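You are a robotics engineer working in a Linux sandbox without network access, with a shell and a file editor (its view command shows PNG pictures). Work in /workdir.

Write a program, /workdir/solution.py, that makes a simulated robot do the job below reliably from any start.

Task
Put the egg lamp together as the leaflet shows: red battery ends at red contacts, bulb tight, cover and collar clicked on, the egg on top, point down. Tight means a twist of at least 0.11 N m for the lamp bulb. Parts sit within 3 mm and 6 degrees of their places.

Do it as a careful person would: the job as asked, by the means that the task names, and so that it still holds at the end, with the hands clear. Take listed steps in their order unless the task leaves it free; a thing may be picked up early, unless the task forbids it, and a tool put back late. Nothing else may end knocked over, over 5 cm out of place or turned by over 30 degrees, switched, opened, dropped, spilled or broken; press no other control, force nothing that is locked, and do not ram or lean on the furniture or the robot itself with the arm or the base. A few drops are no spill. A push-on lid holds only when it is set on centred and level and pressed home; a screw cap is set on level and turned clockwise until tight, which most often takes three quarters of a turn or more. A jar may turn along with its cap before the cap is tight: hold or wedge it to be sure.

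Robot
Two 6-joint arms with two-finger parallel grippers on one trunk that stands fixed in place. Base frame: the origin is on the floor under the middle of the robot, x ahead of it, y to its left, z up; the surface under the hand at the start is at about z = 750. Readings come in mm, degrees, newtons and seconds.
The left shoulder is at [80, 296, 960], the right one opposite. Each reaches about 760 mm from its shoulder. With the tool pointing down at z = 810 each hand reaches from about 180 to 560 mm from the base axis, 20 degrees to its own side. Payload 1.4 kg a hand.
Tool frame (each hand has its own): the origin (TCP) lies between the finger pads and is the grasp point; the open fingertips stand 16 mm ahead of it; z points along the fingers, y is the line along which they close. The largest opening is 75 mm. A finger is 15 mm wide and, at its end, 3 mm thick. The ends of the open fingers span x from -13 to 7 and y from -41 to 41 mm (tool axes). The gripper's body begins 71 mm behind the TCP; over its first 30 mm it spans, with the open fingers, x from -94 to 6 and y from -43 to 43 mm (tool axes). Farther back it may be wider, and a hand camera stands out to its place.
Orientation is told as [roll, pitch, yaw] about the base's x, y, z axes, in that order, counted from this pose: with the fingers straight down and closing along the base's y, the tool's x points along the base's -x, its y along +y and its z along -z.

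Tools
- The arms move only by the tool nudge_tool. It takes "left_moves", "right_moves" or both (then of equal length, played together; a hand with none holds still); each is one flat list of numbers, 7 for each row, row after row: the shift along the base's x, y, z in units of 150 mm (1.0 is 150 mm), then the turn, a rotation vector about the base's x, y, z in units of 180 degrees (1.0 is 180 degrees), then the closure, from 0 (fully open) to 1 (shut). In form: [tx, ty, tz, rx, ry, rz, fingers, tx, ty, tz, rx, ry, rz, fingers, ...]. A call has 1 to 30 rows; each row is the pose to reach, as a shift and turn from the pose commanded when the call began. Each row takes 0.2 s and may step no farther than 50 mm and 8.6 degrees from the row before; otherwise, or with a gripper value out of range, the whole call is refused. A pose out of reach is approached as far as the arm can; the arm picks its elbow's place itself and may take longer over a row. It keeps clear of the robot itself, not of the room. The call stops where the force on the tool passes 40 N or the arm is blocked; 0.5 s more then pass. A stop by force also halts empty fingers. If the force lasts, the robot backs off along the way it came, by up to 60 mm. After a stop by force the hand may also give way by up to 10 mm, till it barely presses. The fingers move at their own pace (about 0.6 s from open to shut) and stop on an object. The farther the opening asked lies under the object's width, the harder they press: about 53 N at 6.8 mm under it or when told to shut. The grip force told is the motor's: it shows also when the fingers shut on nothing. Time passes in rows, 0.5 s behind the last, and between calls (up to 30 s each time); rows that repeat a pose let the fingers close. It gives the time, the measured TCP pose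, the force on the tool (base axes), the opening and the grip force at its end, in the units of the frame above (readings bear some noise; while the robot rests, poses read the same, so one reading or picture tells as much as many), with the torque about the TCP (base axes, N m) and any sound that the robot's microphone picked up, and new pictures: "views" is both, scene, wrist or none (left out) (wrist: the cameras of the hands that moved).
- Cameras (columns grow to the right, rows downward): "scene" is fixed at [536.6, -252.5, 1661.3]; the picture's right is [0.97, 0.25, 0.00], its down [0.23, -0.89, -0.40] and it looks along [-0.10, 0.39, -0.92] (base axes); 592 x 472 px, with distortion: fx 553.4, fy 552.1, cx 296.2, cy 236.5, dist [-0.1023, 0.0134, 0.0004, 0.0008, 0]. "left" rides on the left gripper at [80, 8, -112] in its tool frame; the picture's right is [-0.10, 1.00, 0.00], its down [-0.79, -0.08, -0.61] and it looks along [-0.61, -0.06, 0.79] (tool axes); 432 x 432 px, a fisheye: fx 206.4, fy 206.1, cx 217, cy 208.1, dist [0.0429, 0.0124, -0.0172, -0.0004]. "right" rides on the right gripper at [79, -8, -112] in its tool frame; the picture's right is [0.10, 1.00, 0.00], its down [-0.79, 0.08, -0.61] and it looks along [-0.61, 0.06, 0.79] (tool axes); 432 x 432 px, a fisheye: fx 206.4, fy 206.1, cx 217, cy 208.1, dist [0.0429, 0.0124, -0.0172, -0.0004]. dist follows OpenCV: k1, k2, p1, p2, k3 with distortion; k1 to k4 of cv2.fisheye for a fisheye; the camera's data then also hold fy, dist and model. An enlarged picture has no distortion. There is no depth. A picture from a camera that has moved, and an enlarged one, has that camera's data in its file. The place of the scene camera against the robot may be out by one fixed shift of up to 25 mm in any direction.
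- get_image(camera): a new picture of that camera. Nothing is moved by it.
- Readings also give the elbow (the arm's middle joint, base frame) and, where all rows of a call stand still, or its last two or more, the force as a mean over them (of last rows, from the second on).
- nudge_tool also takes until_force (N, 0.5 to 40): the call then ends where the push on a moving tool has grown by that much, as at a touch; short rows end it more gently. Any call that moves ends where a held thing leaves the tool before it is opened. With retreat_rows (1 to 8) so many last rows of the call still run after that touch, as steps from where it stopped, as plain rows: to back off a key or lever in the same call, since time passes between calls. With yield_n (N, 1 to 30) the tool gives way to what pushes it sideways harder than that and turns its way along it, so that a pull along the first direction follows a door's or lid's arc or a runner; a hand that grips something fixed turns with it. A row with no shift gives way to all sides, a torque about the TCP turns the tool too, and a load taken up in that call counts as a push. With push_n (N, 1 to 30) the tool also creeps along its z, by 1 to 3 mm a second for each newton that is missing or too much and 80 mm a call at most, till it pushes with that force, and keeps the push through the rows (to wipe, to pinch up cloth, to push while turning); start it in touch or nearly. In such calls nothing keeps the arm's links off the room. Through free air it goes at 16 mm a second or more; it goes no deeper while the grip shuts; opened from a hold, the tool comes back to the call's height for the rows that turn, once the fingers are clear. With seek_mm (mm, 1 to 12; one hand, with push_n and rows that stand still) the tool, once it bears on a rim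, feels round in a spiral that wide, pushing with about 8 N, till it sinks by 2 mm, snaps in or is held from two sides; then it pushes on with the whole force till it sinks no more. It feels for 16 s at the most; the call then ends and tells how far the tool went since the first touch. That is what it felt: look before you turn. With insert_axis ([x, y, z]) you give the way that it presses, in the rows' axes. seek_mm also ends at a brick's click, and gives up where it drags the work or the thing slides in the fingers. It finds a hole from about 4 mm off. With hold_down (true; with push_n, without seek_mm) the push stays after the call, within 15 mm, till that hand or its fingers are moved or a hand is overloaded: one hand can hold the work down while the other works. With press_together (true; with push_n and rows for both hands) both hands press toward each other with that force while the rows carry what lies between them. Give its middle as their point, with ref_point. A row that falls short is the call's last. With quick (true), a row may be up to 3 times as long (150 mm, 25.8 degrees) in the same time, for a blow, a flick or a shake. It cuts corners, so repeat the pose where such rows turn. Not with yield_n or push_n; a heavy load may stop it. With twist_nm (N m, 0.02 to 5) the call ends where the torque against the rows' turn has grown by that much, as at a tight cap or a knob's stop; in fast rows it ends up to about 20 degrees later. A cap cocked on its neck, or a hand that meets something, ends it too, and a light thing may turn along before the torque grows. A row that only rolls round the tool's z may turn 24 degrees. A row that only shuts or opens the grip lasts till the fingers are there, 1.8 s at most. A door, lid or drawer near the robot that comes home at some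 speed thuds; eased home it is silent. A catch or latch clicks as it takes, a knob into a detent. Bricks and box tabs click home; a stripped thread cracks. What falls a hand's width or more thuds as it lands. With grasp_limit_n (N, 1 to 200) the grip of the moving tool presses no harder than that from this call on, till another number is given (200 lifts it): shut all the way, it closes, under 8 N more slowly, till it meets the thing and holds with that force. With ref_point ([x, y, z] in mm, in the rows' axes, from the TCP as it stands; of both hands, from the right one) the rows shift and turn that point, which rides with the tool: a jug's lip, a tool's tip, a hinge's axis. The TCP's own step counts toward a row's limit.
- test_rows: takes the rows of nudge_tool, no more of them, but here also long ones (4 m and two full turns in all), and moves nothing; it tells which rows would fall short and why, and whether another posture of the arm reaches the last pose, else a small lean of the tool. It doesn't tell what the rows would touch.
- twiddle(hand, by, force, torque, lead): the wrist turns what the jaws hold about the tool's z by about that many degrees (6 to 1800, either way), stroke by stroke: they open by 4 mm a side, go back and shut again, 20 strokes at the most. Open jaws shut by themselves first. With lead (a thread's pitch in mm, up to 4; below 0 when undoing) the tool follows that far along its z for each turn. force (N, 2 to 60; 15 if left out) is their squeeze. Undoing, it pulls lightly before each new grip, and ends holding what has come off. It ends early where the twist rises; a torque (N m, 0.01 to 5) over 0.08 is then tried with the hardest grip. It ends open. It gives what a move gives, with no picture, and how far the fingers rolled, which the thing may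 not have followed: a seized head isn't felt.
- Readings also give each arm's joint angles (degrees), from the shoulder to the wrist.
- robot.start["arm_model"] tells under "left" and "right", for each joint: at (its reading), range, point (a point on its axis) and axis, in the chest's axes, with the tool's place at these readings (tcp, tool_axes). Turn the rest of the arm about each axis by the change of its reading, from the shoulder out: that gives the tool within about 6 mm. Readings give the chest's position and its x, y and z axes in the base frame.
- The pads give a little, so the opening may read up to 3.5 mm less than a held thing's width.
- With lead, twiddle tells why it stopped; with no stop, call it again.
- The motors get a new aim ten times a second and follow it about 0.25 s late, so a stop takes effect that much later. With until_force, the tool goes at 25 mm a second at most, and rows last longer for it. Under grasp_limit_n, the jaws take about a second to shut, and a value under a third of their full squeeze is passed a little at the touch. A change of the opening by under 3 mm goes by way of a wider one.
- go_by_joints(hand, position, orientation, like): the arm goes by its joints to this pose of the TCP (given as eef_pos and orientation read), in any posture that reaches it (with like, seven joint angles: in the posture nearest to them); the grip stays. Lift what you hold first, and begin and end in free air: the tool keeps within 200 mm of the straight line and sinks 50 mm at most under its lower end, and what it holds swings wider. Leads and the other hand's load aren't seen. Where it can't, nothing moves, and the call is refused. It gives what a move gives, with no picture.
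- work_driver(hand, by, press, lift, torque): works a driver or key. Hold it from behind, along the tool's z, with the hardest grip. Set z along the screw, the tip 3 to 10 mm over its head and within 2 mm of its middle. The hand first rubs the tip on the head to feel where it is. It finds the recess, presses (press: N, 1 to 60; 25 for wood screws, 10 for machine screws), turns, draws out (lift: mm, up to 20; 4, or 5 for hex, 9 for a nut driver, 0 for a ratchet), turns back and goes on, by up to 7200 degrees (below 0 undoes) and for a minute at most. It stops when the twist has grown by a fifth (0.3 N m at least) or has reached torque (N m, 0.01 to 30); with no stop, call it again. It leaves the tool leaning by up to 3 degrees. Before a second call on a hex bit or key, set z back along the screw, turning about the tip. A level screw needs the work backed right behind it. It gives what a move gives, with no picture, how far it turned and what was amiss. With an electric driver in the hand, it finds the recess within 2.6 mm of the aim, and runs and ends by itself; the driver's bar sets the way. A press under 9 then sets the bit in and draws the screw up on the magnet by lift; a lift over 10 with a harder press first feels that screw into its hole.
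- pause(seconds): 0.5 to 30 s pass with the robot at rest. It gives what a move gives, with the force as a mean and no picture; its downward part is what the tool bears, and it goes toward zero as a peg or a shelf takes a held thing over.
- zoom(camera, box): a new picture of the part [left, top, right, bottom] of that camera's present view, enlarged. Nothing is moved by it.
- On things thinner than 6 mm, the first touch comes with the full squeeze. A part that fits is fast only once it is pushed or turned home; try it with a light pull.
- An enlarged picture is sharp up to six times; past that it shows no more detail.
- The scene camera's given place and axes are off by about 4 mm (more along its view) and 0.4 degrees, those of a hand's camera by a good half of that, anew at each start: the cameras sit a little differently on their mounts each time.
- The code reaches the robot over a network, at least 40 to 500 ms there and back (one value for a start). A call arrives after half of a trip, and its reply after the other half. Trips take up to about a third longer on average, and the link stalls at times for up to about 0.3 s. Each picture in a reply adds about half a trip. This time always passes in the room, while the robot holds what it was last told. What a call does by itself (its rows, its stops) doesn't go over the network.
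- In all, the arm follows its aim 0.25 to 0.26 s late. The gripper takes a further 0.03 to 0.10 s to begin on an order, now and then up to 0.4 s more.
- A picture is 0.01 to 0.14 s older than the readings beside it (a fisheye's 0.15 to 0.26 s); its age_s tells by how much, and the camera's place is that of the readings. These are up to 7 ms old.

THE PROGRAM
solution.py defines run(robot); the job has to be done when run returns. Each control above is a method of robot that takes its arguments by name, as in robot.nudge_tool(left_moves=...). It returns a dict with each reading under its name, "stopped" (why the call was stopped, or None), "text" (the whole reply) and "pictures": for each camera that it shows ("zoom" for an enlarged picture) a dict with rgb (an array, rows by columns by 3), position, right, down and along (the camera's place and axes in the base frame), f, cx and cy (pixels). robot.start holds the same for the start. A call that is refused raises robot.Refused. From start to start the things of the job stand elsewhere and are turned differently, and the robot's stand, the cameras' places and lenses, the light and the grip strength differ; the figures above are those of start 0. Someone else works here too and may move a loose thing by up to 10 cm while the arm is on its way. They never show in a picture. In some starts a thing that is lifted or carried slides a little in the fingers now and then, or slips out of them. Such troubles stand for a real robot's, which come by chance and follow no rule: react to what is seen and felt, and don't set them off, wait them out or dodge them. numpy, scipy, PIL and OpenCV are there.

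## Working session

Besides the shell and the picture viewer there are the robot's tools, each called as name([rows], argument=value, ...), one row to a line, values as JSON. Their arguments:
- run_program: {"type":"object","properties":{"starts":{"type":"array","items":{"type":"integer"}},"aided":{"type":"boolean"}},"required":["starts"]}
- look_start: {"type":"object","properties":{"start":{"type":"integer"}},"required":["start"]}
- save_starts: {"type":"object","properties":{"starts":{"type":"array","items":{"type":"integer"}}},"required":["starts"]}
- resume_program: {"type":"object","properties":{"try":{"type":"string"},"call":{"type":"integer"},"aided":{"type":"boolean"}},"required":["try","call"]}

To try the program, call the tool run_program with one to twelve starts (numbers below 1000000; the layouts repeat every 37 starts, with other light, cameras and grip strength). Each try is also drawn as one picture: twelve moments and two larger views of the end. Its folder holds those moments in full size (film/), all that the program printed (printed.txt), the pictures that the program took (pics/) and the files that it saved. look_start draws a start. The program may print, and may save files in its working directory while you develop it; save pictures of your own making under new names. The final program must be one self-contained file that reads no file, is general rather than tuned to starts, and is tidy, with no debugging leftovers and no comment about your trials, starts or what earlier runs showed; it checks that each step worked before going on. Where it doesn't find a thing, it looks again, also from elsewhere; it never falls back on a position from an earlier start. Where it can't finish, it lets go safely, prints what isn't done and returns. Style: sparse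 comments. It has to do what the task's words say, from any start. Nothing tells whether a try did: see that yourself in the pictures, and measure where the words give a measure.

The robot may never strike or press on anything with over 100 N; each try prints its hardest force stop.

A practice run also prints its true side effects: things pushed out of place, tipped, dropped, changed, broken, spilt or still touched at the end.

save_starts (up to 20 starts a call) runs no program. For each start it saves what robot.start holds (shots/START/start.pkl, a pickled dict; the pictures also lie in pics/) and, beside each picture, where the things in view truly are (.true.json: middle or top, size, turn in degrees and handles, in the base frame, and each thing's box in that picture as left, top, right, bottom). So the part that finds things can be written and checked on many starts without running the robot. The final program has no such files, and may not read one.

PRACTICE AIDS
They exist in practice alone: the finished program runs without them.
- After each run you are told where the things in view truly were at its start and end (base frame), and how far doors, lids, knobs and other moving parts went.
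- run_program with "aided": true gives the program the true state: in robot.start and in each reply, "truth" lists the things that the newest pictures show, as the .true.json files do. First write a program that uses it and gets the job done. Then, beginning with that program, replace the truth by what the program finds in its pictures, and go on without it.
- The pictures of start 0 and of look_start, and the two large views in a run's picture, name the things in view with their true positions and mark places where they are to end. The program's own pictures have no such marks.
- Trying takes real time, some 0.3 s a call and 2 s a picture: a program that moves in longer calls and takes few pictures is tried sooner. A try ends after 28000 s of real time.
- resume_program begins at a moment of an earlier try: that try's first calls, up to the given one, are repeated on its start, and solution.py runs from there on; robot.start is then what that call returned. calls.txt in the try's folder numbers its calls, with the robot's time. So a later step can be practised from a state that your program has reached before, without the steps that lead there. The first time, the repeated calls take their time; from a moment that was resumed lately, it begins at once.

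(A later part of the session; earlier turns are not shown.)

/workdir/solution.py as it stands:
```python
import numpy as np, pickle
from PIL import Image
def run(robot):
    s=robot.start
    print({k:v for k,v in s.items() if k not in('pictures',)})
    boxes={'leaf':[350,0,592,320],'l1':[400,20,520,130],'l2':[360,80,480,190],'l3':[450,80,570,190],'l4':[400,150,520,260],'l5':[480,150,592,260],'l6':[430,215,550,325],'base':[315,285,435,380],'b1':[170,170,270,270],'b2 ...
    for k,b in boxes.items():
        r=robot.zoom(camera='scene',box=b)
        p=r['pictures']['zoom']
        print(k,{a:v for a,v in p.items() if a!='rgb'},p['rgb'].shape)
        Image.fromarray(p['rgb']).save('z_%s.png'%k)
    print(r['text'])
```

```bash
cd /workdir; mkdir -p src exp; cat > src/a_kin.py <<'E'
import math

import cv2
import numpy as np
from scipy import ndimage, optimize
from scipy.spatial.transform import Rotation

UP = np.array([0.0, 0.0, 1.0])
FINGERS_DOWN = np.diag([-1.0, 1.0, -1.0])


# ---------------------------------------------------------------- frames

def rot(vector):
    """Rotation matrix of a rotation vector in degrees."""
    return cv2.Rodrigues(np.radians(np.asarray(vector, float)))[0]


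def rotvec(R):
    return Rotation.from_matrix(R).as_rotvec(degrees=True)


def rx(a):
    c, s = math.cos(math.radians(a)), math.sin(math.radians(a))
    return np.array([[1, 0, 0], [0, c, -s], [0, s, c]])


def ry(a):
    c, s = math.cos(math.radians(a)), math.sin(math.radians(a))
    return np.array([[c, 0, s], [0, 1, 0], [-s, 0, c]])


def rz(a):
    c, s = math.cos(math.radians(a)), math.sin(math.radians(a))
    return np.array([[c, -s, 0], [s, c, 0], [0, 0, 1]])


def pose(p=(0, 0, 0), R=None):
    T = np.eye(4)
    T[:3, 3] = p
    if R is not None:
        T[:3, :3] = R
    return T


def inv(T):
    return pose(-T[:3, :3].T @ T[:3, 3], T[:3, :3].T)


def apply(T, points):
    return np.asarray(points, float) @ T[:3, :3].T + T[:3, 3]


def shifted(T, by):
    return pose(T[:3, 3] + by, T[:3, :3])


def unit(v):
    v = np.asarray(v, float)
    return v / (np.linalg.norm(v, axis=-1, keepdims=True) + 1e-12)


def norm(v):
    return float(np.linalg.norm(v))


def wrap(a, period=360.0):
    return (a + period / 2) % period - period / 2


def yaw_of(T):
    return math.degrees(math.atan2(T[1, 0], T[0, 0]))


def angle(a, b):
    return math.degrees(math.atan2(norm(np.cross(a, b)), float(np.dot(a, b))))


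def swing(a, b):
    """The least rotation that takes direction a to direction b."""
    return rot(unit(np.cross(a, b)) * angle(a, b))


def between(A, B, t):
    turn = rotvec(B[:3, :3] @ A[:3, :3].T)
    return pose(A[:3, 3] + t * (B[:3, 3] - A[:3, 3]), rot(turn * t) @ A[:3, :3])


# ---------------------------------------------------------------- arm kinematics

SIDE = {"left": -1.0, "right": 1.0}
JOINT_MIN = np.array([-148.0, -88, 14, -88, 2, -118])
JOINT_MAX = np.array([173.0, 118, 175, 88, 178, 118])
UPPER_ARM = 264.0
FOREARM = np.array([245.0, 0, 60])
WRIST_DROP = 74.0
HAND = np.array([-44.0, 0, -166.3])


def shoulder(hand):
    return np.array([60.0, -300.0 * SIDE[hand], 960.0])


def chain(hand, q):
    """Points and axes of the six joints, and the tool's pose."""
    s = SIDE[hand]
    p0 = shoulder(hand)
    R0 = rz(s * q[0])
    p1 = p0 + 20 * R0[:, 0]
    p2 = p1 + UPPER_ARM * (R0 @ ry(q[1]))[:, 2]
    p3 = p2 + R0 @ ry(q[1] + q[2] - 90) @ FOREARM
    R3 = R0 @ ry(q[1] + q[2] + q[3] - 180)
    p4 = p3 - WRIST_DROP * R3[:, 2]
    R5 = R3 @ rx(-s * (q[4] - 90)) @ rz(-s * q[5])
    axes = [s * UP, R0[:, 1], R0[:, 1], R0[:, 1], -s * R3[:, 0], -s * R5[:, 2]]
    return np.array([p0, p1, p2, p3, p4, p4]), np.array(axes), pose(p4 + R5 @ HAND, R5 @ FINGERS_DOWN)


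def forward(hand, q):
    return chain(hand, q)[2]


def inverse(hand, T):
    """Elbow-up joint angles for a tool pose, or None beyond the arm's length."""
    s = SIDE[hand]
    R5 = T[:3, :3] @ FINGERS_DOWN
    w = T[:3, 3] - R5 @ HAND - shoulder(hand)
    a0 = math.degrees(math.atan2(w[1], w[0]))
    M = rz(-a0) @ R5
    pitch = math.atan2(M[0, 2], M[2, 2])
    a4 = math.degrees(math.asin(max(-1.0, min(1.0, -M[1, 2]))))
    a5 = math.degrees(math.atan2(M[1, 0], M[1, 1]))
    r = math.hypot(w[0], w[1]) - 20 + WRIST_DROP * math.sin(pitch)
    z = w[2] + WRIST_DROP * math.cos(pitch)
    fore = norm(FOREARM)
    c = (r * r + z * z - UPPER_ARM ** 2 - fore ** 2) / (2 * UPPER_ARM * fore)
    if abs(c) > 1:
        return None
    bend = math.acos(c)
    q1 = math.degrees(math.atan2(r, z) - math.atan2(fore * math.sin(bend), UPPER_ARM + fore * c))
    q2 = math.degrees(bend + math.atan2(FOREARM[2], FOREARM[0]))
    return np.array([s * a0, q1, q2, math.degrees(pitch) + 180 - q1 - q2, 90 - s * a4, -s * a5])


def joint_room(q):
    return -99.0 if q is None else float(min((q - JOINT_MIN).min(), (JOINT_MAX - q).min()))
E
cat > exp/common.py <<'E'

import pickle, time
np.set_printoptions(precision=2,suppress=True,linewidth=200)
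class Rec:
    def __init__(s,robot):
        s.robot=robot;s.log=[];s.Refused=robot.Refused;s.start=robot.start;s.last=robot.start
        s.add('start',{},robot.start)
    def add(s,name,kw,r):
        d={k:v for k,v in r.items() if k!='pictures'}
        d['pictures']={c:{k:v for k,v in p.items() if k!='rgb'} for c,p in r.get('pictures',{}).items()}
        s.log.append((name,kw,d))
        if 'left_eef_pos' in r: s.last=r
    def save(s): pickle.dump(s.log,open('log.pkl','wb'))
    def __getattr__(s,name):
        def f(**kw):
            r=getattr(s.robot,name)(**kw);s.add(name,kw,r);return r
        return f
def read(r,h):
    return pose(r[h+'_eef_pos'],Rotation.from_euler('xyz',r[h+'_orientation'],degrees=True).as_matrix()@FINGERS_DOWN)
def joints(r,h):
    return np.delete(np.array(r[h+'_joint angles'],float),2)
def rel(rb,h,dp,dr=(0,0,0),grip=0,step=35,rstep=7,hold=0,**kw):
    dp=np.array(dp,float);dr=np.array(dr,float)
    n=max(1,int(math.ceil(max(norm(dp)/step,norm(dr)/rstep))))
    rows=[]
    for i in list(range(1,n+1))+[n]*hold: rows+=list(dp*i/n/150)+list(dr*i/n/180)+[grip]
    return rb.nudge_tool(**{h+'_moves':[float(x) for x in rows]},**kw)
def go(rb,h,T,**kw):
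    A=read(rb.last,h)
    return rel(rb,h,T[:3,3]-A[:3,3],rotvec(T[:3,:3]@A[:3,:3].T),**kw)
def tool(p,yaw=0,tilt=0,roll=0):
    return pose(p,rz(yaw)@ry(-tilt)@rx(roll)@FINGERS_DOWN)
def show(r,h,tag=''):
    print(tag,r['clock'],r[h+'_eef_pos'],r[h+'_orientation'],'F',r[h+'_wrist_force'],'T',r[h+'_wrist_torque'],'w',r[h+'_width'],r[h+'_gripper_force'],r['stopped'])
E
cat > exp/e1.py <<'E'
def run(robot):
    rb=Rec(robot);t0=time.time()
    h='left'
    r=go(rb,h,tool([250,480,1000],30));print(r['text'])
    h='right'
    for T in [tool([400,-100,950],30),tool([480,-100,900],30,15),tool([520,-60,880],30,25),tool([480,-100,900],100,0),tool([480,-100,900],-40,0),tool([350,-20,900],40,0)]:
        print('goal',T[:3,3],inverse(h,T))
        r=go(rb,h,T);show(r,h,'a')
        r=rb.pause(seconds=1);show(r,h,'p')
        r=go(rb,h,T);show(r,h,'b')
        r=go(rb,h,T,views='wrist');show(r,h,'c')
        print('fk',forward(h,joints(r,h))[:3,3],joints(r,h))
    for d in [(1,0,0),(-1,0,0),(0,1,0),(0,-1,0),(0,0,1),(0,0,-1)]:
        for i in range(6):
            r=rel(rb,h,d);show(r,h,str(d))
    print(time.time()-t0)
    rb.save()
E
cat src/a_kin.py exp/common.py exp/e1.py > solution.py
```

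```text
(no output)
```

run_program(starts=[0], aided=true)

```text
start 0: the program ran to its end; ended at 69 s after 61 calls; force stops 0; side effects: none; picture: runs/004_start0/film.png
truly, at the start (base frame, mm): egg lamp base middle [619.0, -14.0, 774.0], turned 12.0 degrees; battery middle [261.0, 97.0, 774.0], turned -43.0 degrees; battery middle [302.0, 141.0, 774.0], turned -43.0 degrees; lamp chimney middle [482.0, 169.0, 797.0], turned 32.0 degrees; lens middle [406.0, 205.0, 769.0], turned -117.0 degrees; white duck egg middle [365.0, -34.0, 789.0], turned 70.0 degrees; battery cover middle [325.0, 260.0, 781.0], turned -49.0 degrees; lamp bulb middle [355.0, 58.0, 784.0], turned 56.0 degrees; rubber collar middle [455.0, 70.0, 769.0], turned -43.0 degrees; lamp parts board middle [400.0, 128.0, 765.0], turned -43.0 degrees; egg lamp leaflet middle [723.0, 276.0, 883.0], turned -48.0 degrees
truly, at the end (base frame, mm): egg lamp base middle [619.0, -14.0, 774.0], turned 12.0 degrees; battery middle [261.0, 97.0, 774.0], turned -43.0 degrees; battery middle [302.0, 141.0, 774.0], turned -43.0 degrees; lamp chimney middle [482.0, 169.0, 797.0], turned 32.0 degrees; lens middle [406.0, 205.0, 769.0], turned -117.0 degrees; white duck egg middle [365.0, -34.0, 789.0], turned 70.0 degrees; battery cover middle [325.0, 260.0, 781.0], turned -49.0 degrees; lamp bulb middle [355.0, 58.0, 784.0], turned 56.0 degrees; rubber collar middle [455.0, 70.0, 769.0], turned -43.0 degrees; lamp parts board middle [400.0, 128.0, 765.0], turned -43.0 degrees; partly peeled egg middle [159.0, 807.0, 884.0], turned 32.0 degrees; wide aluminium pot middle [116.0, 804.0, 838.0], turned -45.0 degrees
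truly, parts that move: kitchen scale tare button slides from 0 (shut) to 2 (open) mm: -0 at the start, -0 to -0 on the way, -0 at the end; timer dial turns from 0 (shut) to 355 (open) degrees: 0 at the start, 0 to 0 on the way, 0 at the end
.03] w 74.9 0.2 None
(0, 1, 0) 49.3 [351.1, -17.7, 903.0] [0.0, -0.4, 39.9] F [-1.3, -0.5, -1.1] T [0.0, -0.02, 0.01] w 74.9 0.1 None
(0, 1, 0) 50.2 [351.7, -17.1, 902.7] [0.0, -0.5, 39.9] F [-1.4, -1.4, -0.6] T [-0.01, -0.03, 0.03] w 74.9 0.0 None
(0, 1, 0) 51.3 [352.6, -15.3, 903.3] [0.0, -0.6, 39.8] F [1.3, 0.5, 0.9] T [0.0, 0.01, 0.01] w 74.9 0.0 None
(0, 1, 0) 52.2 [352.7, -14.7, 902.6] [0.0, -0.5, 39.8] F [-1.6, -1.7, -0.4] T [-0.03, -0.01, -0.03] w 74.9 0.1 None
(0, -1, 0) 53.1 [352.7, -14.8, 902.8] [0.0, -0.5, 39.8] F [-0.5, 0.4, 0.5] T [0.02, -0.03, -0.02] w 74.9 0.1 None
(0, -1, 0) 54.0 [352.8, -15.9, 902.2] [0.0, -0.4, 39.7] F [1.4, 1.6, 0.6] T [0.0, -0.03, 0.05] w 74.9 0.2 None
(0, -1, 0) 54.9 [351.3, -18.2, 900.9] [0.0, 0.0, 39.7] F [1.8, 1.7, 1.0] T [0.0, -0.04, -0.01] w 74.9 0.1 None
(0, -1, 0) 55.9 [350.9, -18.7, 901.6] [0.0, 0.0, 39.7] F [1.0, 1.6, -0.5] T [-0.02, 0.01, -0.02] w 74.9 0.1 None
(0, -1, 0) 56.9 [350.5, -19.8, 901.7] [0.0, 0.0, 39.6] F [1.4, 2.0, 0.0] T [-0.01, 0.01, -0.01] w 74.9 0.0 None
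(0, -1, 0) 57.8 [350.6, -21.1, 901.7] [0.0, 0.0, 39.4] F [1.6, 2.2, 0.9] T [-0.03, 0.0, 0.0] w 74.9 0.1 None
(0, 0, 1) 58.8 [350.2, -21.3, 902.7] [0.0, 0.0, 39.5] F [0.6, -0.7, -0.4] T [0.0, -0.04, 0.01] w 74.9 0.2 None
(0, 0, 1) 59.7 [350.6, -20.9, 903.1] [0.0, -0.2, 39.5] F [-1.6, -0.1, -0.2] T [0.01, 0.03, 0.01] w 74.9 0.0 None
(0, 0, 1) 60.6 [351.3, -19.6, 904.9] [0.0, -0.4, 39.5] F [-1.0, -1.1, -0.3] T [0.03, 0.03, 0.0] w 74.9 0.0 None
(0, 0, 1) 61.5 [351.2, -19.7, 905.7] [0.0, -0.4, 39.6] F [1.1, 0.3, -0.6] T [0.01, -0.03, 0.03] w 74.9 0.1 None
(0, 0, 1) 62.4 [351.5, -20.2, 906.2] [0.0, -0.3, 39.5] F [-1.2, -0.8, -1.7] T [-0.03, 0.01, 0.01] w 74.9 0.0 None
(0, 0, 1) 63.3 [351.3, -19.9, 906.9] [0.0, -0.3, 39.5] F [0.5, 0.2, 0.1] T [0.0, 0.0, 0.0] w 74.9 0.0 None
(0, 0, -1) 64.2 [351.6, -19.8, 906.9] [0.0, -0.4, 39.5] F [0.1, -0.5, -1.9] T [0.0, 0.01, -0.04] w 74.9 0.0 None
(0, 0, -1) 65.1 [350.4, -20.5, 905.7] [0.0, -0.2, 39.5] F [0.4, 2.2, 0.4] T [0.01, 0.01, 0.02] w 74.9 0.1 None
(0, 0, -1) 66.0 [350.1, -21.2, 904.8] [0.0, 0.0, 39.5] F [0.8, 1.0, 0.3] T [0.0, 0.0, -0.01] w 74.9 0.0 None
(0, 0, -1) 66.9 [350.1, -21.2, 904.8] [0.0, 0.0, 39.5] F [0.7, 1.6, 0.1] T [-0.02, 0.04, 0.0] w 74.9 0.0 None
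(0, 0, -1) 67.8 [350.0, -21.2, 904.4] [0.0, -0.1, 39.5] F [-1.4, -0.7, -0.7] T [0.0, 0.0, -0.02] w 74.9 0.1 None
(0, 0, -1) 68.7 [350.4, -21.1, 903.9] [0.0, -0.2, 39.5] F [0.9, -0.3, -0.8] T [0.0, 0.01, -0.03] w 74.9 0.1 None
108.8126859664917
```

```bash
cd /workdir; d=$(ls -d runs/* | tail -1); echo $d; head -62 $d/printed.txt; ls $d/pics; head -5 $d/calls.txt | cut -c1-200
```

```text
runs/004_start0
clock: 2.0
left_eef_pos: [250.4, 480.2, 1000.1]
left_orientation: [0.1, -0.4, 30.1]
left_wrist_force: [-1.8, -1.7, -0.4]
left_wrist_torque: [0.01, 0.01, -0.01]
left_width: 75.3
left_gripper_force: 0.1
left_joint angles: [-41.5, 7.0, 0.0, 92.6, 80.1, 90.0, -11.4]
left_elbow: [100.2, 332.9, 1221.3]
right_eef_pos: [263.1, -73.8, 979.1]
right_orientation: [-0.4, 0.1, 0.6]
right_wrist_force: [0.6, -0.2, 0.3]
right_wrist_torque: [0.0, 0.0, -0.02]
right_width: 74.9
right_gripper_force: 0.0
right_joint angles: [42.7, 14.1, 0.0, 88.8, 77.3, 90.3, 42.1]
right_elbow: [122.5, -243.7, 1213.9]
left joints allow a turn about the tool's z of: [110.0, -140.0]
chest position: [0.1, 0.0, 960.1]
chest axes: [[1.0, 0.0, 0.0], [0.0, 1.0, 0.0], [0.0, 0.0, 1.0]]
goal [ 400. -100.  950.] [30.42 39.41 58.36 82.23 90.    0.42]
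a 3.7 [402.1, -98.9, 949.5] [-0.1, -0.4, 29.7] F [1.1, 1.0, 0.4] T [0.0, 0.0, -0.01] w 74.9 0.1 None
p 5.4 [401.2, -99.7, 948.3] [-0.1, -0.1, 29.8] F [-0.3, 0.0, 0.2] T [0.01, -0.01, 0.04] w 74.9 0.1 None
b 6.3 [400.9, -99.4, 949.3] [-0.1, -0.2, 29.9] F [0.7, 1.0, 0.1] T [0.02, -0.01, -0.04] w 74.9 0.1 None
c 7.2 [400.2, -100.1, 951.1] [-0.1, 0.2, 30.0] F [1.1, 0.1, 0.6] T [0.01, -0.02, -0.02] w 74.9 0.0 None
fk [ 400.24 -100.36  950.92] [30.4 39.7 57.7 82.8 90.1  0.4]
goal [ 480. -100.  900.] [25.46 41.17 66.06 57.82 88.83 -4.39]
a 8.6 [479.0, -101.4, 902.1] [0.0, -15.0, 30.1] F [0.7, -0.3, 1.7] T [-0.01, -0.02, 0.02] w 74.9 0.1 None
p 10.3 [478.4, -102.2, 901.5] [-0.1, -14.9, 30.1] F [1.3, 0.0, -0.2] T [0.0, -0.01, 0.02] w 74.9 0.1 None
b 11.4 [480.3, -100.5, 899.8] [0.2, -14.9, 30.1] F [-2.6, -0.7, -0.7] T [-0.06, -0.03, 0.02] w 74.9 0.1 None
c 12.3 [479.8, -99.7, 900.0] [0.1, -14.9, 30.2] F [0.1, -0.7, -0.2] T [0.02, 0.05, -0.01] w 74.9 0.0 None
fk [479.61 -99.58 899.63] [25.5 41.3 65.9 58.  88.7 -4.6]
goal [520. -60. 880.] [27.4  45.04 65.59 44.39 88.9  -2.36]
a 13.4 [518.1, -58.1, 878.6] [0.0, -24.6, 30.1] F [-0.4, -1.3, 0.1] T [-0.02, 0.02, -0.01] w 74.9 0.1 None
p 15.1 [518.6, -57.7, 878.9] [0.0, -24.8, 30.1] F [0.6, 1.0, -0.4] T [0.06, 0.04, 0.04] w 74.9 0.1 None
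b 16.3 [520.1, -60.5, 878.3] [0.0, -25.0, 29.8] F [2.8, 0.3, 0.5] T [-0.02, 0.06, 0.01] w 74.9 0.0 None
c 17.2 [521.5, -60.0, 879.5] [0.0, -25.2, 29.8] F [-0.5, -0.2, -0.7] T [-0.01, 0.02, 0.0] w 74.9 0.1 None
fk [521.2  -60.26 878.85] [27.3 45.2 65.6 44.1 88.9 -2.2]
goal [ 480. -100.  900.] [ 30.54  51.67  48.32  80.01  90.   -69.46]
a 20.4 [479.3, -98.8, 901.9] [0.1, -0.5, 99.8] F [2.3, 1.2, -1.4] T [0.04, 0.01, 0.0] w 74.9 0.1 None
p 22.1 [479.1, -98.7, 901.7] [0.1, -0.5, 99.8] F [1.1, 0.2, 0.1] T [0.01, 0.03, -0.01] w 74.9 0.1 None
b 23.0 [479.7, -100.3, 901.1] [0.1, -0.2, 100.0] F [-1.3, 0.0, -0.7] T [-0.02, 0.0, -0.01] w 74.9 0.0 None
c 23.9 [480.0, -99.4, 901.1] [0.0, 0.0, 100.3] F [-1.3, -0.4, 0.3] T [-0.02, 0.03, -0.01] w 74.9 0.2 None
fk [480.2  -99.44 901.26] [ 30.6  51.8  47.8  80.4  90.  -69.7]
goal [ 480. -100.  900.] [20.73 54.24 43.61 82.16 90.   60.73]
a 25.9 [476.4, -102.4, 898.0] [0.0, 0.5, 64.2] F [2.8, 1.7, 0.4] T [-0.01, 0.02, 0.02] w 74.9 0.0 None
p 27.6 [476.2, -102.4, 896.9] [0.1, 0.6, 64.2] F [2.6, 1.3, 0.0] T [0.0, 0.02, 0.0] w 74.9 0.1 None
b 28.7 [475.3, -102.7, 898.0] [-0.4, -0.1, 53.6] F [0.3, 0.2, 0.0] T [0.01, 0.02, -0.01] w 74.9 0.0 None
c 30.0 [475.2, -102.6, 897.9] [-0.6, -0.7, 40.2] F [1.2, 0.6, 0.4] T [0.0, 0.0, 0.01] w 74.9 0.0 None
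fk [ 475.76 -102.71  898.34] [ 26.8  61.9  29.3  87.9  90.4 -13.4]
goal [350. -20. 900.] [43.6  41.62 66.01 72.36 90.    3.6 ]
a 31.8 [351.4, -16.4, 899.6] [-0.1, -1.1, 40.3] F [-1.4, -1.6, -0.4] T [0.05, -0.04, 0.02] w 74.9 0.1 None
p 33.6 [348.2, -19.7, 897.2] [-0.1, 0.1, 40.2] F [-2.3, -1.6, 0.1] T [0.03, -0.01, 0.02] w 74.9 0.0 None
b 34.5 [350.4, -20.4, 899.6] [-0.1, 0.1, 39.9] F [-1.3, -1.2, -0.4] T [-0.01, 0.01, 0.03] w 74.9 0.2 None
c 35.4 [351.6, -19.0, 902.1] [-0.1, -0.2, 39.9] F [-1.0, -2.1, 0.9] T [-0.01, 0.0, 0.01] w 74.9 0.0 None
fk [351.59 -18.81 901.79] [43.6 41.9 65.1 72.8 90.1  3.7]
(1, 0, 0) 36.4 [352.0, -19.3, 902.5] [-0.1, -0.2, 39.8] F [-1.3, -0.9, 0.2] T [0.02, -0.02, -0.01] w 74.9 0.0 None
(1, 0, 0) 37.3 [353.3, -19.3, 902.7] [-0.1, -0.2, 39.7] F [-1.6, -0.7, -0.8] T [0.0, 0.02, 0.01] w 74.9 0.1 None
(1, 0, 0) 38.2 [354.4, -19.0, 902.1] [-0.1, -0.2, 39.6] F [-2.4, -1.6, 0.3] T [-0.01, 0.02, -0.01] w 74.9 0.1 None
(1, 0, 0) 39.1 [355.9, -19.1, 902.7] [-0.1, -0.2, 39.5] F [-1.5, -1.6, -1.4] T [0.02, 0.01, -0.02] w 74.9 0.1 None
(1, 0, 0) 40.0 [355.9, -19.1, 902.7] [-0.1, -0.2, 39.5] F [-1.3, -0.9, -0.9] T [-0.02, -0.01, -0.05] w 74.9 0.1 None
(1, 0, 0) 40.9 [358.0, -18.6, 903.1] [-0.1, -0.2, 39.4] F [-2.8, -1.3, -0.4] T [0.02, 0.0, -0.02] w 74.9 0.1 None
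000_left.json
000_left.png
000_right.json
000_right.png
000_scene.json
000_scene.png
006_right.json
006_right.png
011_right.json
011_right.png
015_right.json
015_right.png
021_right.json
021_right.png
026_right.json
026_right.png
031_right.json
031_right.png
1 2.0 s nudge_tool
2 3.7 s nudge_tool
3 5.4 s pause
4 6.3 s nudge_tool
5 7.2 s nudge_tool
```

```bash
cd /workdir; cat > src/b_cam.py <<'E'


# ---------------------------------------------------------------- cameras

class View:
    """A picture with its lens model and the camera's pose T."""

    def __init__(self, picture):
        self.rgb = np.asarray(picture["rgb"], np.uint8)
        axes = np.array([picture["right"], picture["down"], picture["along"]], float).T
        u, _, vt = np.linalg.svd(axes)
        self.T = pose(picture["position"], u @ vt)
        self.f = np.array([picture["f"], picture.get("fy") or picture["f"]], float)
        self.c = np.array([picture["cx"], picture["cy"]], float)
        self.dist = picture.get("dist")
        self.fisheye = picture.get("model") == "fisheye"
        self.size = np.array(self.rgb.shape[1::-1])

    def distort(self, x):
        if self.dist is None:
            return x
        k1, k2, p1, p2, k3 = self.dist
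        a, b = x[..., 0], x[..., 1]
        r2 = a * a + b * b
        g = 1 + r2 * (k1 + r2 * (k2 + r2 * k3))
        return np.stack([a * g + 2 * p1 * a * b + p2 * (r2 + 2 * a * a),
                         b * g + p1 * (r2 + 2 * b * b) + 2 * p2 * a * b], -1)

    def stretch(self, theta):
        k, t = self.dist, theta * theta
        return 1 + t * (k[0] + t * (k[1] + t * (k[2] + t * k[3])))

    def project(self, points):
        P = (np.asarray(points, float) - self.T[:3, 3]) @ self.T[:3, :3]
        if self.fisheye:
            r = np.linalg.norm(P[..., :2], axis=-1, keepdims=True) + 1e-9
            theta = np.minimum(np.arctan2(r, P[..., 2:]), 1.45)
            x = P[..., :2] / r * theta * self.stretch(theta)
        else:
            x = self.distort(np.clip(P[..., :2] / np.maximum(P[..., 2:], 1.0), -3, 3))
        return x * self.f + self.c

    def rays(self, pixels):
        seen = (np.asarray(pixels, float) - self.c) / self.f
        if self.fisheye:
            r = np.linalg.norm(seen, axis=-1, keepdims=True) + 1e-9
            theta = np.minimum(r, 1.4)
            for _ in range(6):
                theta = np.minimum(r / self.stretch(theta), 1.4)
            d = np.concatenate([seen / r * np.sin(theta), np.cos(theta)], -1)
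        else:
            x = seen
            for _ in range(6):
                x = x + seen - self.distort(x)
            d = unit(np.concatenate([x, np.ones_like(x[..., :1])], -1))
        return d @ self.T[:3, :3].T

    def on_level(self, pixels, z):
        d = self.rays(pixels)
        return self.T[:3, 3] + d * (z - self.T[2, 3]) / d[..., 2:]

    def inside(self, pixels, margin=2):
        ok = ((pixels >= margin) & (pixels <= self.size - 1 - margin)).all(-1)
        if self.fisheye:
            ok &= np.linalg.norm((pixels - self.c) / self.f, axis=-1) < 1.08
        return ok
E
cat >> exp/common.py <<'E'
def jgo(rb,h,T,grip=0,hold=3,**kw):
    A=read(rb.last,h);q0=inverse(h,A);q1=inverse(h,T)
    if q0 is None: q0=joints(rb.last,h)
    for n in range(1,80):
        Ts=[A]+[forward(h,q0+(q1-q0)*i/n) for i in range(1,n+1)]
        if all(norm(b[:3,3]-a[:3,3])<45 and norm(rotvec(b[:3,:3]@a[:3,:3].T))<8 for a,b in zip(Ts,Ts[1:])):break
    Ts=Ts[1:]+[T]*hold
    while Ts:
        part,Ts=Ts[:30],Ts[30:]
        rows=[]
        for B in part: rows+=list((B[:3,3]-A[:3,3])/150)+list(rotvec(B[:3,:3]@A[:3,:3].T)/180)+[grip]
        r=rb.nudge_tool(**{h+'_moves':[float(x) for x in rows]},**({} if Ts else kw));A=part[-1]
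    return r
def wview(rb,h):
    v=View(rb.start['pictures'][h]);v.T=read(rb.last,h)@inv(read(rb.start,h))@v.T;return v
def zoomat(rb,h,p,half):
    v=wview(rb,h) if h!='scene' else View(rb.start['pictures'][h])
    u=np.clip(v.project(p),half,v.size-half)
    return rb.zoom(camera=h,box=[int(u[0]-half),int(u[1]-half),int(u[0]+half),int(u[1]+half)])
def truth(r,name):
    return [t for t in r['truth'] if t['name'].endswith(name)]
def azim(h,p): 
    d=np.array(p[:2])-shoulder(h)[:2];return math.degrees(math.atan2(d[1],d[0]))
def reach(h,p,dyaw=0,t0=0,room=4):
    for t in range(t0,70,3):
        T=pose(p,rz(azim(h,p))@ry(-t)@rz(dyaw)@FINGERS_DOWN)
        if joint_room(inverse(h,T))>room: return T
E
cat > exp/e2.py <<'E'
def run(robot):
    rb=Rec(robot);t0=time.time()
    st=robot.start
    P={n:np.array(truth(st,n)[-1]['centre']) for n in('base','battery','cover','bulb','chimney','lens','collar','duck egg','board')}
    jgo(rb,'right',tool([280,-380,980],-20),hold=0)
    for h,names in(('left',['cover','chimney','lens','collar','battery']),('right',['bulb','duck egg','base'])):
        for n in names:
            a=azim(h,P[n])
            back,up={'chimney':(10,75),'base':(60,85),'bulb':(40,65),'duck egg':(40,60)}.get(n,(0,90))
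            T=reach(h,P[n]+[0,0,up]-rz(a)[:,0]*back)
            t1=time.time()
            r=jgo(rb,h,T,hold=6);show(r,h,n)
            t2=time.time()
            rb.get_image(camera=h)
            t3=time.time()
            zoomat(rb,h,P[n],{'cover':60,'base':85,'chimney':55}.get(n,36))
            print(t2-t1,t3-t2,time.time()-t3)
        if h=='left': jgo(rb,'left',tool([250,430,980],30),hold=0)
    h='right'
    r=rb.zoom(camera=h,box=[140,140,300,300]);print({k:v for k,v in r['pictures']['zoom'].items() if k!='rgb'},r['text'])
    r=rb.zoom(camera=h,box=[60,20,370,330]);print({k:v for k,v in r['pictures']['zoom'].items() if k!='rgb'})
    for dy in(-70,70):
        T=reach(h,P['base']+[0,0,70]-rz(a)[:,0]*50,dy)
        r=jgo(rb,h,T,hold=6,views='wrist');show(r,h,n)
        zoomat(rb,h,P['base'],110)
    print(time.time()-t0)
    rb.save()
E
cat src/a_kin.py src/b_cam.py exp/common.py exp/e2.py > solution.py
```

```text
(no output)
```

run_program(starts=[0,3,13,14], aided=true)

```text
start 0: the program ran to its end; ended at 44 s after 32 calls; force stops 0; side effects: none; picture: runs/005_start0/film.png
truly, at the start (base frame, mm): egg lamp base middle [619.0, -14.0, 774.0], turned 12.0 degrees; battery middle [261.0, 97.0, 774.0], turned -43.0 degrees; battery middle [302.0, 141.0, 774.0], turned -43.0 degrees; lamp chimney middle [482.0, 169.0, 797.0], turned 32.0 degrees; lens middle [406.0, 205.0, 769.0], turned -117.0 degrees; white duck egg middle [365.0, -34.0, 789.0], turned 70.0 degrees; battery cover middle [325.0, 260.0, 781.0], turned -49.0 degrees; lamp bulb middle [355.0, 58.0, 784.0], turned 56.0 degrees; rubber collar middle [455.0, 70.0, 769.0], turned -43.0 degrees; lamp parts board middle [400.0, 128.0, 765.0], turned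 -43.0 degrees; egg lamp leaflet middle [723.0, 276.0, 883.0], turned -48.0 degrees
truly, at the end (base frame, mm): egg lamp base middle [619.0, -14.0, 774.0], turned 12.0 degrees; battery middle [261.0, 97.0, 774.0], turned -43.0 degrees; battery middle [302.0, 141.0, 774.0], turned -43.0 degrees; lamp chimney middle [482.0, 169.0, 797.0], turned 32.0 degrees; lens middle [406.0, 205.0, 769.0], turned -117.0 degrees; white duck egg middle [365.0, -34.0, 789.0], turned 70.0 degrees; battery cover middle [325.0, 260.0, 781.0], turned -49.0 degrees; lamp bulb middle [355.0, 58.0, 784.0], turned 56.0 degrees; rubber collar middle [455.0, 70.0, 769.0], turned -43.0 degrees; lamp parts board middle [400.0, 128.0, 765.0], turned -43.0 degrees; kitchen scale middle [707.0, -240.0, 759.0], turned -45.0 degrees; timer dial middle [834.0, 14.0, 798.0], turned to 0.0 degrees (shut 0.0, open 355.0); kitchen timer middle [834.0, 14.0, 767.0], turned -45.0 degrees; egg lamp leaflet middle [723.0, 276.0, 883.0], turned -48.0 degrees; wide aluminium pot middle [116.0, 804.0, 838.0], turned -45.0 degrees
truly, parts that move: timer dial turns from 0 (shut) to 355 (open) degrees: 0 at the start, 0 to 0 on the way, 0 at the end; kitchen scale tare button slides from 0 (shut) to 2 (open) mm: -0 at the start, -0 to -0 on the way, -0 at the end
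cover 4.9 [326.7, 261.4, 871.2] [0.3, 0.2, -8.3] F [-1.2, 0.0, 0.6] T [0.03, 0.03, 0.04] w 75.3 0.0 None
3.7897634506225586 1.742461919784546 1.7756462097167969
chimney 8.4 [472.6, 172.7, 871.8] [-0.1, -0.6, -17.2] F [-2.5, -0.2, -0.2] T [0.06, -0.05, 0.03] w 75.3 0.0 None
3.860638380050659 1.5820832252502441 1.4435796737670898
lens 11.3 [403.6, 202.0, 855.7] [-0.1, 0.6, -16.0] F [1.3, -0.1, 0.6] T [0.0, 0.01, -0.02] w 75.3 0.1 None
3.3513410091400146 1.9284777641296387 1.4591662883758545
collar 14.6 [454.5, 67.8, 863.2] [-0.2, -0.5, -30.1] F [-2.6, 1.2, -0.6] T [0.0, -0.05, 0.03] w 75.3 0.1 None
3.6233932971954346 1.4446022510528564 1.1628918647766113
battery 18.1 [301.5, 142.1, 864.0] [0.0, 0.6, -33.1] F [1.9, -0.3, -0.4] T [0.01, 0.01, 0.0] w 75.3 0.1 None
4.013981819152832 1.8233132362365723 1.156358003616333
bulb 25.9 [329.5, 26.4, 849.3] [0.6, 0.1, 51.2] F [-1.8, -1.0, -1.3] T [-0.01, 0.01, -0.01] w 74.9 0.1 None
6.347553253173828 2.3562662601470947 1.206312656402588
duck egg 28.8 [335.6, -63.3, 849.1] [0.0, 0.2, 40.9] F [1.4, 1.2, 0.3] T [0.0, -0.05, 0.03] w 74.9 0.1 None
2.998290538787842 1.4999902248382568 1.345902681350708
base 32.5 [563.6, -37.0, 857.9] [0.3, -23.8, 26.6] F [2.9, 1.7, 0.3] T [0.02, 0.05, -0.02] w 74.9 0.0 None
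4.729426622390747 1.7897965908050537 1.3347010612487793
{'position': array([462.1, -96.2, 928.5]), 'right': array([-0.53,  0.85, -0.04]), 'down': array([0.39, 0.28, 0.88]), 'along': array([ 0.75,  0.45, -0.48]), 'f': 500.4, 'cx': 206.8, 'cy': 180.9, 'age_s': 0.211} 2.42 times; it has an f, cx and cy of its own
{'position': array([462.2, -96.2, 928.5]), 'right': array([-0.53,  0.85, -0.04]), 'down': array([0.39, 0.28, 0.88]), 'along': array([ 0.75,  0.45, -0.48]), 'f': 100.7, 'cx': 215.8, 'cy': 215.8, 'age_s': 0.2}
base 37.4 [575.9, -38.6, 842.3] [16.2, -6.8, -43.2] F [1.6, 0.7, -0.6] T [-0.03, -0.01, 0.0] w 74.9 0.1 None
base 43.3 [576.0, -37.8, 848.4] [-16.7, -6.7, 97.4] F [-1.1, -0.6, -0.1] T [0.02, -0.01, -0.02] w 74.9 0.0 None
84.67978262901306

start 3: the program ran to its end; ended at 47 s after 32 calls; force stops 0; side effects: none; picture: runs/005_start3/film.png
truly, at the start (base frame, mm): egg lamp base middle [658.0, -38.0, 774.0], turned -144.0 degrees; battery middle [282.0, 160.0, 774.0], turned -58.0 degrees; battery middle [333.0, 191.0, 774.0], turned -58.0 degrees; lamp chimney middle [553.0, 169.0, 797.0], turned 127.0 degrees; lens middle [392.0, 135.0, 769.0], turned -22.0 degrees; white duck egg middle [387.0, -72.0, 772.0], turned 67.0 degrees; battery cover middle [400.0, 258.0, 784.0], turned -81.0 degrees; lamp bulb middle [289.0, 87.0, 784.0], turned 103.0 degrees; rubber collar middle [462.0, 83.0, 769.0], turned -58.0 degrees; lamp parts board middle [424.0, 154.0, 765.0], turned -58.0 degrees; egg lamp leaflet middle [722.0, 320.0, 883.0], turned -45.0 degrees
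truly, at the end (base frame, mm): egg lamp base middle [658.0, -38.0, 774.0], turned -144.0 degrees; battery middle [282.0, 160.0, 774.0], turned -58.0 degrees; battery middle [333.0, 191.0, 774.0], turned -58.0 degrees; lamp chimney middle [553.0, 169.0, 797.0], turned 127.0 degrees; lens middle [392.0, 135.0, 769.0], turned -22.0 degrees; white duck egg middle [387.0, -72.0, 772.0], turned 67.0 degrees; battery cover middle [400.0, 258.0, 784.0], turned -81.0 degrees; lamp bulb middle [289.0, 87.0, 784.0], turned 103.0 degrees; rubber collar middle [462.0, 83.0, 769.0], turned -58.0 degrees; kitchen scale middle [743.0, -205.0, 759.0], turned -45.0 degrees; lamp parts board middle [424.0, 154.0, 765.0], turned -58.0 degrees; timer dial middle [870.0, 50.0, 798.0], turned to 0.0 degrees (shut 0.0, open 355.0); kitchen timer middle [870.0, 50.0, 767.0], turned -45.0 degrees; egg lamp leaflet middle [722.0, 320.0, 883.0], turned -45.0 degrees; wide aluminium pot middle [151.0, 840.0, 838.0], turned -45.0 degrees
truly, parts that move: timer dial turns from 0 (shut) to 355 (open) degrees: 0 at the start, 0 to 0 on the way, 0 at the end; kitchen scale tare button slides from 0 (shut) to 2 (open) mm: -0 at the start, -0 to -0 on the way, -0 at the end
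cover 5.2 [400.0, 260.1, 874.6] [0.1, 0.4, -6.7] F [-1.1, -0.4, -0.1] T [0.0, -0.01, 0.03] w 75.0 0.0 None
2.5219528675079346 2.2217190265655518 1.53019380569458
chimney 9.0 [541.1, 168.5, 872.0] [-0.1, -8.9, -15.3] F [1.8, -1.1, 0.8] T [-0.02, 0.03, 0.03] w 75.0 0.1 None
3.337547540664673 1.6561579704284668 1.2505321502685547
lens 12.7 [393.1, 138.5, 856.8] [-0.1, -0.2, -26.3] F [0.2, 0.9, -0.5] T [0.01, -0.01, 0.0] w 75.0 0.1 None
3.5037457942962646 1.8070120811462402 1.1949937343597412
collar 16.0 [463.8, 81.1, 863.3] [0.1, -0.5, -28.4] F [0.3, 0.0, 0.5] T [-0.01, 0.0, -0.03] w 75.0 0.0 None
2.262284755706787 1.350229024887085 1.2288250923156738
battery 19.7 [332.6, 188.9, 861.8] [0.2, 0.5, -22.2] F [1.5, -1.0, -0.4] T [0.01, 0.03, -0.01] w 75.0 0.1 None
2.7273967266082764 1.7703125476837158 1.231330394744873
bulb 27.6 [269.7, 52.4, 848.2] [0.6, -0.2, 59.7] F [-0.3, -0.4, 0.3] T [0.0, 0.01, 0.0] w 74.9 0.0 None
6.314836263656616 2.251063346862793 1.4039361476898193
duck egg 31.2 [353.0, -96.3, 830.5] [-0.4, 0.4, 34.7] F [1.4, 1.4, -0.5] T [-0.01, 0.0, 0.0] w 74.9 0.0 None
3.9365227222442627 1.5304453372955322 1.2506887912750244
base 35.4 [601.9, -62.6, 859.3] [0.1, -29.7, 23.5] F [4.2, 2.0, -0.5] T [0.01, 0.05, -0.01] w 74.9 0.0 None
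4.430994510650635 2.0211594104766846 1.3288602828979492
{'position': array([ 490.8, -119. ,  916.5]), 'right': array([-0.48,  0.88, -0.05]), 'down': array([0.32, 0.22, 0.92]), 'along': array([ 0.82,  0.42, -0.39]), 'f': 500.4, 'cx': 206.8, 'cy': 180.9, 'age_s': 0.178} 2.42 times; it has an f, cx and cy of its own
{'position': array([ 490.8, -119. ,  916.6]), 'right': array([-0.48,  0.88, -0.05]), 'down': array([0.32, 0.22, 0.92]), 'along': array([ 0.82,  0.42, -0.39]), 'f': 100.7, 'cx': 215.8, 'cy': 215.8, 'age_s': 0.173}
base 40.6 [614.3, -57.4, 845.0] [22.3, -8.8, -47.9] F [2.2, -0.1, 0.0] T [-0.03, 0.0, -0.03] w 74.9 0.1 None
base 46.6 [614.5, -55.7, 848.0] [-23.0, -8.6, 95.1] F [-1.7, -1.6, -0.2] T [0.05, -0.03, -0.01] w 74.9 0.1 None
80.00098752975464

start 13: the program ran to its end; ended at 47 s after 32 calls; force stops 0; side effects: none; picture: runs/005_start13/film.png
truly, at the start (base frame, mm): egg lamp base middle [598.0, 13.0, 774.0], turned 164.0 degrees; battery middle [290.0, 204.0, 774.0], turned -44.0 degrees; battery middle [331.0, 248.0, 774.0], turned -44.0 degrees; lamp chimney middle [580.0, 253.0, 797.0], turned -1.0 degrees; lens middle [375.0, 378.0, 766.0], turned 166.0 degrees; white duck egg middle [418.0, 107.0, 790.0], turned -44.0 degrees; battery cover middle [472.0, 317.0, 784.0], turned 37.0 degrees; lamp bulb middle [356.0, 151.0, 784.0], turned -44.0 degrees; rubber collar middle [483.0, 176.0, 769.0], turned -44.0 degrees; lamp parts board middle [429.0, 234.0, 765.0], turned -44.0 degrees
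truly, at the end (base frame, mm): egg lamp base middle [598.0, 13.0, 774.0], turned 164.0 degrees; battery middle [290.0, 204.0, 774.0], turned -44.0 degrees; battery middle [331.0, 248.0, 774.0], turned -44.0 degrees; lamp chimney middle [580.0, 253.0, 797.0], turned -1.0 degrees; lens middle [375.0, 378.0, 766.0], turned 166.0 degrees; white duck egg middle [418.0, 107.0, 790.0], turned -44.0 degrees; battery cover middle [472.0, 317.0, 784.0], turned 37.0 degrees; lamp bulb middle [356.0, 151.0, 784.0], turned -44.0 degrees; rubber collar middle [483.0, 176.0, 769.0], turned -44.0 degrees; kitchen scale middle [742.0, -134.0, 759.0], turned -45.0 degrees; lamp parts board middle [429.0, 234.0, 765.0], turned -44.0 degrees; kitchen scale tare button middle [721.0, -234.0, 769.0], slid to -0.0 (shut 0.0, open 2.0); timer dial middle [870.0, 120.0, 798.0], turned to 0.0 degrees (shut 0.0, open 355.0); kitchen timer middle [870.0, 120.0, 767.0], turned -45.0 degrees; egg lamp leaflet middle [730.0, 387.0, 883.0], turned -37.0 degrees
truly, parts that move: timer dial turns from 0 (shut) to 355 (open) degrees: 0 at the start, 0 to 0 on the way, 0 at the end; kitchen scale tare button slides from 0 (shut) to 2 (open) mm: -0 at the start, -0 to -0 on the way, -0 at the end
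cover 6.1 [473.3, 317.0, 875.3] [0.0, -0.1, 2.4] F [-0.7, -0.5, -0.8] T [-0.03, -0.05, 0.03] w 75.0 0.1 None
3.0534377098083496 2.330726146697998 1.3446612358093262
chimney 9.3 [570.7, 254.8, 872.0] [-0.1, -12.3, -5.0] F [-3.3, -0.4, 0.2] T [-0.03, 0.0, 0.0] w 75.0 0.0 None
2.688098669052124 1.4058701992034912 1.274355173110962
lens 13.4 [373.1, 375.9, 853.3] [0.0, 0.7, 13.6] F [2.0, -0.1, 0.7] T [0.04, 0.02, -0.05] w 75.0 0.1 None
3.9237773418426514 2.0961060523986816 1.2004196643829346
collar 17.2 [481.6, 178.0, 862.9] [0.0, -0.5, -16.2] F [-1.7, 0.7, -0.9] T [-0.02, 0.02, 0.01] w 75.0 0.2 None
3.5339927673339844 1.4875779151916504 1.1943626403808594
battery 20.8 [331.3, 249.3, 861.2] [0.0, 0.4, -10.9] F [0.7, -0.2, -0.4] T [0.01, 0.02, 0.01] w 75.0 0.0 None
3.351228713989258 1.8372809886932373 1.0872845649719238
bulb 28.9 [334.1, 115.3, 847.2] [-0.1, -5.6, 57.0] F [1.0, 1.4, -0.7] T [0.03, 0.02, 0.02] w 74.9 0.0 None
5.2552924156188965 2.31657338142395 1.0932259559631348
duck egg 32.0 [392.6, 76.5, 851.4] [-0.1, -9.0, 48.7] F [1.0, 0.1, 0.2] T [0.0, 0.01, 0.0] w 74.9 0.0 None
2.5015411376953125 1.5918149948120117 1.2829201221466064
base 35.6 [545.6, -18.2, 856.5] [0.1, -23.9, 29.9] F [0.9, 0.0, -1.3] T [0.02, 0.0, -0.01] w 74.9 0.0 None
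3.1529457569122314 1.909235954284668 1.3575897216796875
{'position': array([446.9, -83.1, 927.2]), 'right': array([-0.57,  0.82, -0.04]), 'down': array([0.37, 0.3 , 0.88]), 'along': array([ 0.73,  0.49, -0.48]), 'f': 500.4, 'cx': 206.8, 'cy': 180.9, 'age_s': 0.183} 2.42 times; it has an f, cx and cy of its own
{'position': array([446.9, -83. , 927.2]), 'right': array([-0.57,  0.82, -0.04]), 'down': array([0.37, 0.3 , 0.88]), 'along': array([ 0.73,  0.49, -0.48]), 'f': 100.7, 'cx': 215.8, 'cy': 215.8, 'age_s': 0.188}
base 40.7 [556.2, -8.1, 848.4] [17.1, -6.9, -40.2] F [-1.8, -0.4, 0.1] T [0.03, -0.06, 0.01] w 74.9 0.1 None
base 46.8 [552.4, -12.2, 841.0] [-16.8, -6.2, 100.1] F [1.0, 1.2, -0.7] T [0.05, 0.05, -0.04] w 74.9 0.0 None
74.40122485160828

start 14: the program ran to its end; ended at 43 s after 32 calls; force stops 0; side effects: none; picture: runs/005_start14/film.png
truly, at the start (base frame, mm): egg lamp base middle [646.0, -102.0, 774.0], turned -160.0 degrees; battery middle [320.0, 72.0, 774.0], turned -45.0 degrees; battery middle [363.0, 115.0, 774.0], turned -45.0 degrees; lamp chimney middle [554.0, 101.0, 797.0], turned 131.0 degrees; lens middle [283.0, 181.0, 761.0], turned -76.0 degrees; white duck egg middle [550.0, -186.0, 772.0], turned 100.0 degrees; battery cover middle [491.0, 179.0, 784.0], turned -68.0 degrees; lamp bulb middle [367.0, -39.0, 776.0], turned 144.0 degrees; rubber collar middle [472.0, 38.0, 769.0], turned -110.0 degrees; lamp parts board middle [460.0, 99.0, 765.0], turned -45.0 degrees
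truly, at the end (base frame, mm): egg lamp base middle [646.0, -102.0, 774.0], turned -160.0 degrees; battery middle [320.0, 72.0, 774.0], turned -45.0 degrees; battery middle [363.0, 115.0, 774.0], turned -45.0 degrees; lamp chimney middle [554.0, 101.0, 797.0], turned 131.0 degrees; lens middle [283.0, 181.0, 761.0], turned -76.0 degrees; white duck egg middle [550.0, -186.0, 772.0], turned 100.0 degrees; battery cover middle [491.0, 179.0, 784.0], turned -68.0 degrees; lamp bulb middle [367.0, -39.0, 776.0], turned 144.0 degrees; rubber collar middle [472.0, 38.0, 769.0], turned -110.0 degrees; kitchen scale middle [778.0, -240.0, 759.0], turned -45.0 degrees; lamp parts board middle [460.0, 99.0, 765.0], turned -45.0 degrees; kitchen scale tare button middle [756.0, -340.0, 769.0], slid to -0.0 (shut 0.0, open 2.0); boiled egg middle [255.0, 706.0, 847.0], turned 60.0 degrees; boiled egg middle [225.0, 738.0, 857.0], turned 115.0 degrees; timer dial middle [905.0, 14.0, 798.0], turned to 0.0 degrees (shut 0.0, open 355.0); kitchen timer middle [905.0, 14.0, 767.0], turned -45.0 degrees
truly, parts that move: timer dial turns from 0 (shut) to 355 (open) degrees: 0 at the start, 0 to 0 on the way, 0 at the end; kitchen scale tare button slides from 0 (shut) to 2 (open) mm: -0 at the start, -0 to -0 on the way, -0 at the end
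cover 5.5 [491.7, 179.9, 874.7] [0.0, -0.3, -15.2] F [-3.0, 1.1, 0.4] T [-0.05, 0.01, 0.0] w 75.1 0.2 None
3.3180902004241943 2.1939687728881836 1.1909315586090088
chimney 8.3 [542.4, 103.3, 873.0] [0.0, -14.6, -22.3] F [-2.5, 0.8, -0.1] T [-0.01, -0.01, 0.03] w 75.1 0.1 None
2.8444430828094482 1.2749664783477783 1.1347651481628418
lens 12.4 [284.6, 182.2, 849.3] [0.1, 0.1, -28.1] F [1.5, 0.0, -0.3] T [0.04, -0.04, 0.02] w 75.1 0.0 None
4.002392768859863 1.9172630310058594 1.037214756011963
collar 16.3 [473.1, 37.1, 860.5] [-0.1, -6.5, -32.5] F [-1.7, 1.9, 0.1] T [-0.01, -0.02, 0.03] w 75.1 0.0 None
4.506206512451172 1.3706738948822021 1.1726055145263672
battery 19.3 [361.4, 115.1, 862.4] [0.1, 0.5, -31.6] F [1.2, -0.7, -0.4] T [0.0, 0.02, -0.03] w 75.1 0.0 None
3.4476852416992188 1.8047516345977783 0.9903724193572998
bulb 26.3 [337.4, -65.4, 841.2] [0.3, 0.3, 39.8] F [-1.1, 0.6, -0.1] T [0.02, 0.06, -0.02] w 74.8 0.0 None
4.754008769989014 1.9325261116027832 1.2152233123779297
duck egg 29.8 [514.1, -193.9, 831.5] [-0.2, -0.7, 13.7] F [0.5, 0.2, 0.5] T [0.0, -0.04, 0.02] w 74.8 0.0 None
3.9700303077697754 1.3614866733551025 1.1794486045837402
base 32.6 [586.7, -122.8, 856.2] [-0.1, -20.3, 18.6] F [-0.5, -1.1, -1.1] T [-0.02, -0.01, -0.01] w 74.8 0.1 None
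3.2312116622924805 1.9333243370056152 1.0750985145568848
{'position': array([ 480.9, -165.3,  934.3]), 'right': array([-0.4 ,  0.91, -0.04]), 'down': array([0.47, 0.24, 0.85]), 'along': array([ 0.78,  0.33, -0.53]), 'f': 500.4, 'cx': 206.8, 'cy': 180.9, 'age_s': 0.188} 2.42 times; it has an f, cx and cy of its own
{'position': array([ 480.9, -165.3,  934.3]), 'right': array([-0.4 ,  0.91, -0.04]), 'down': array([0.47, 0.24, 0.85]), 'along': array([ 0.78,  0.33, -0.53]), 'f': 100.7, 'cx': 215.8, 'cy': 215.8, 'age_s': 0.179}
base 37.1 [597.5, -119.4, 844.0] [16.5, -6.2, -52.2] F [2.2, 0.8, -0.4] T [-0.04, -0.04, 0.03] w 74.8 0.0 None
base 42.9 [599.2, -116.7, 844.9] [-16.0, -6.5, 89.0] F [0.1, 0.8, -0.1] T [-0.02, 0.03, -0.03] w 74.8 0.0 None
78.44286012649536
```

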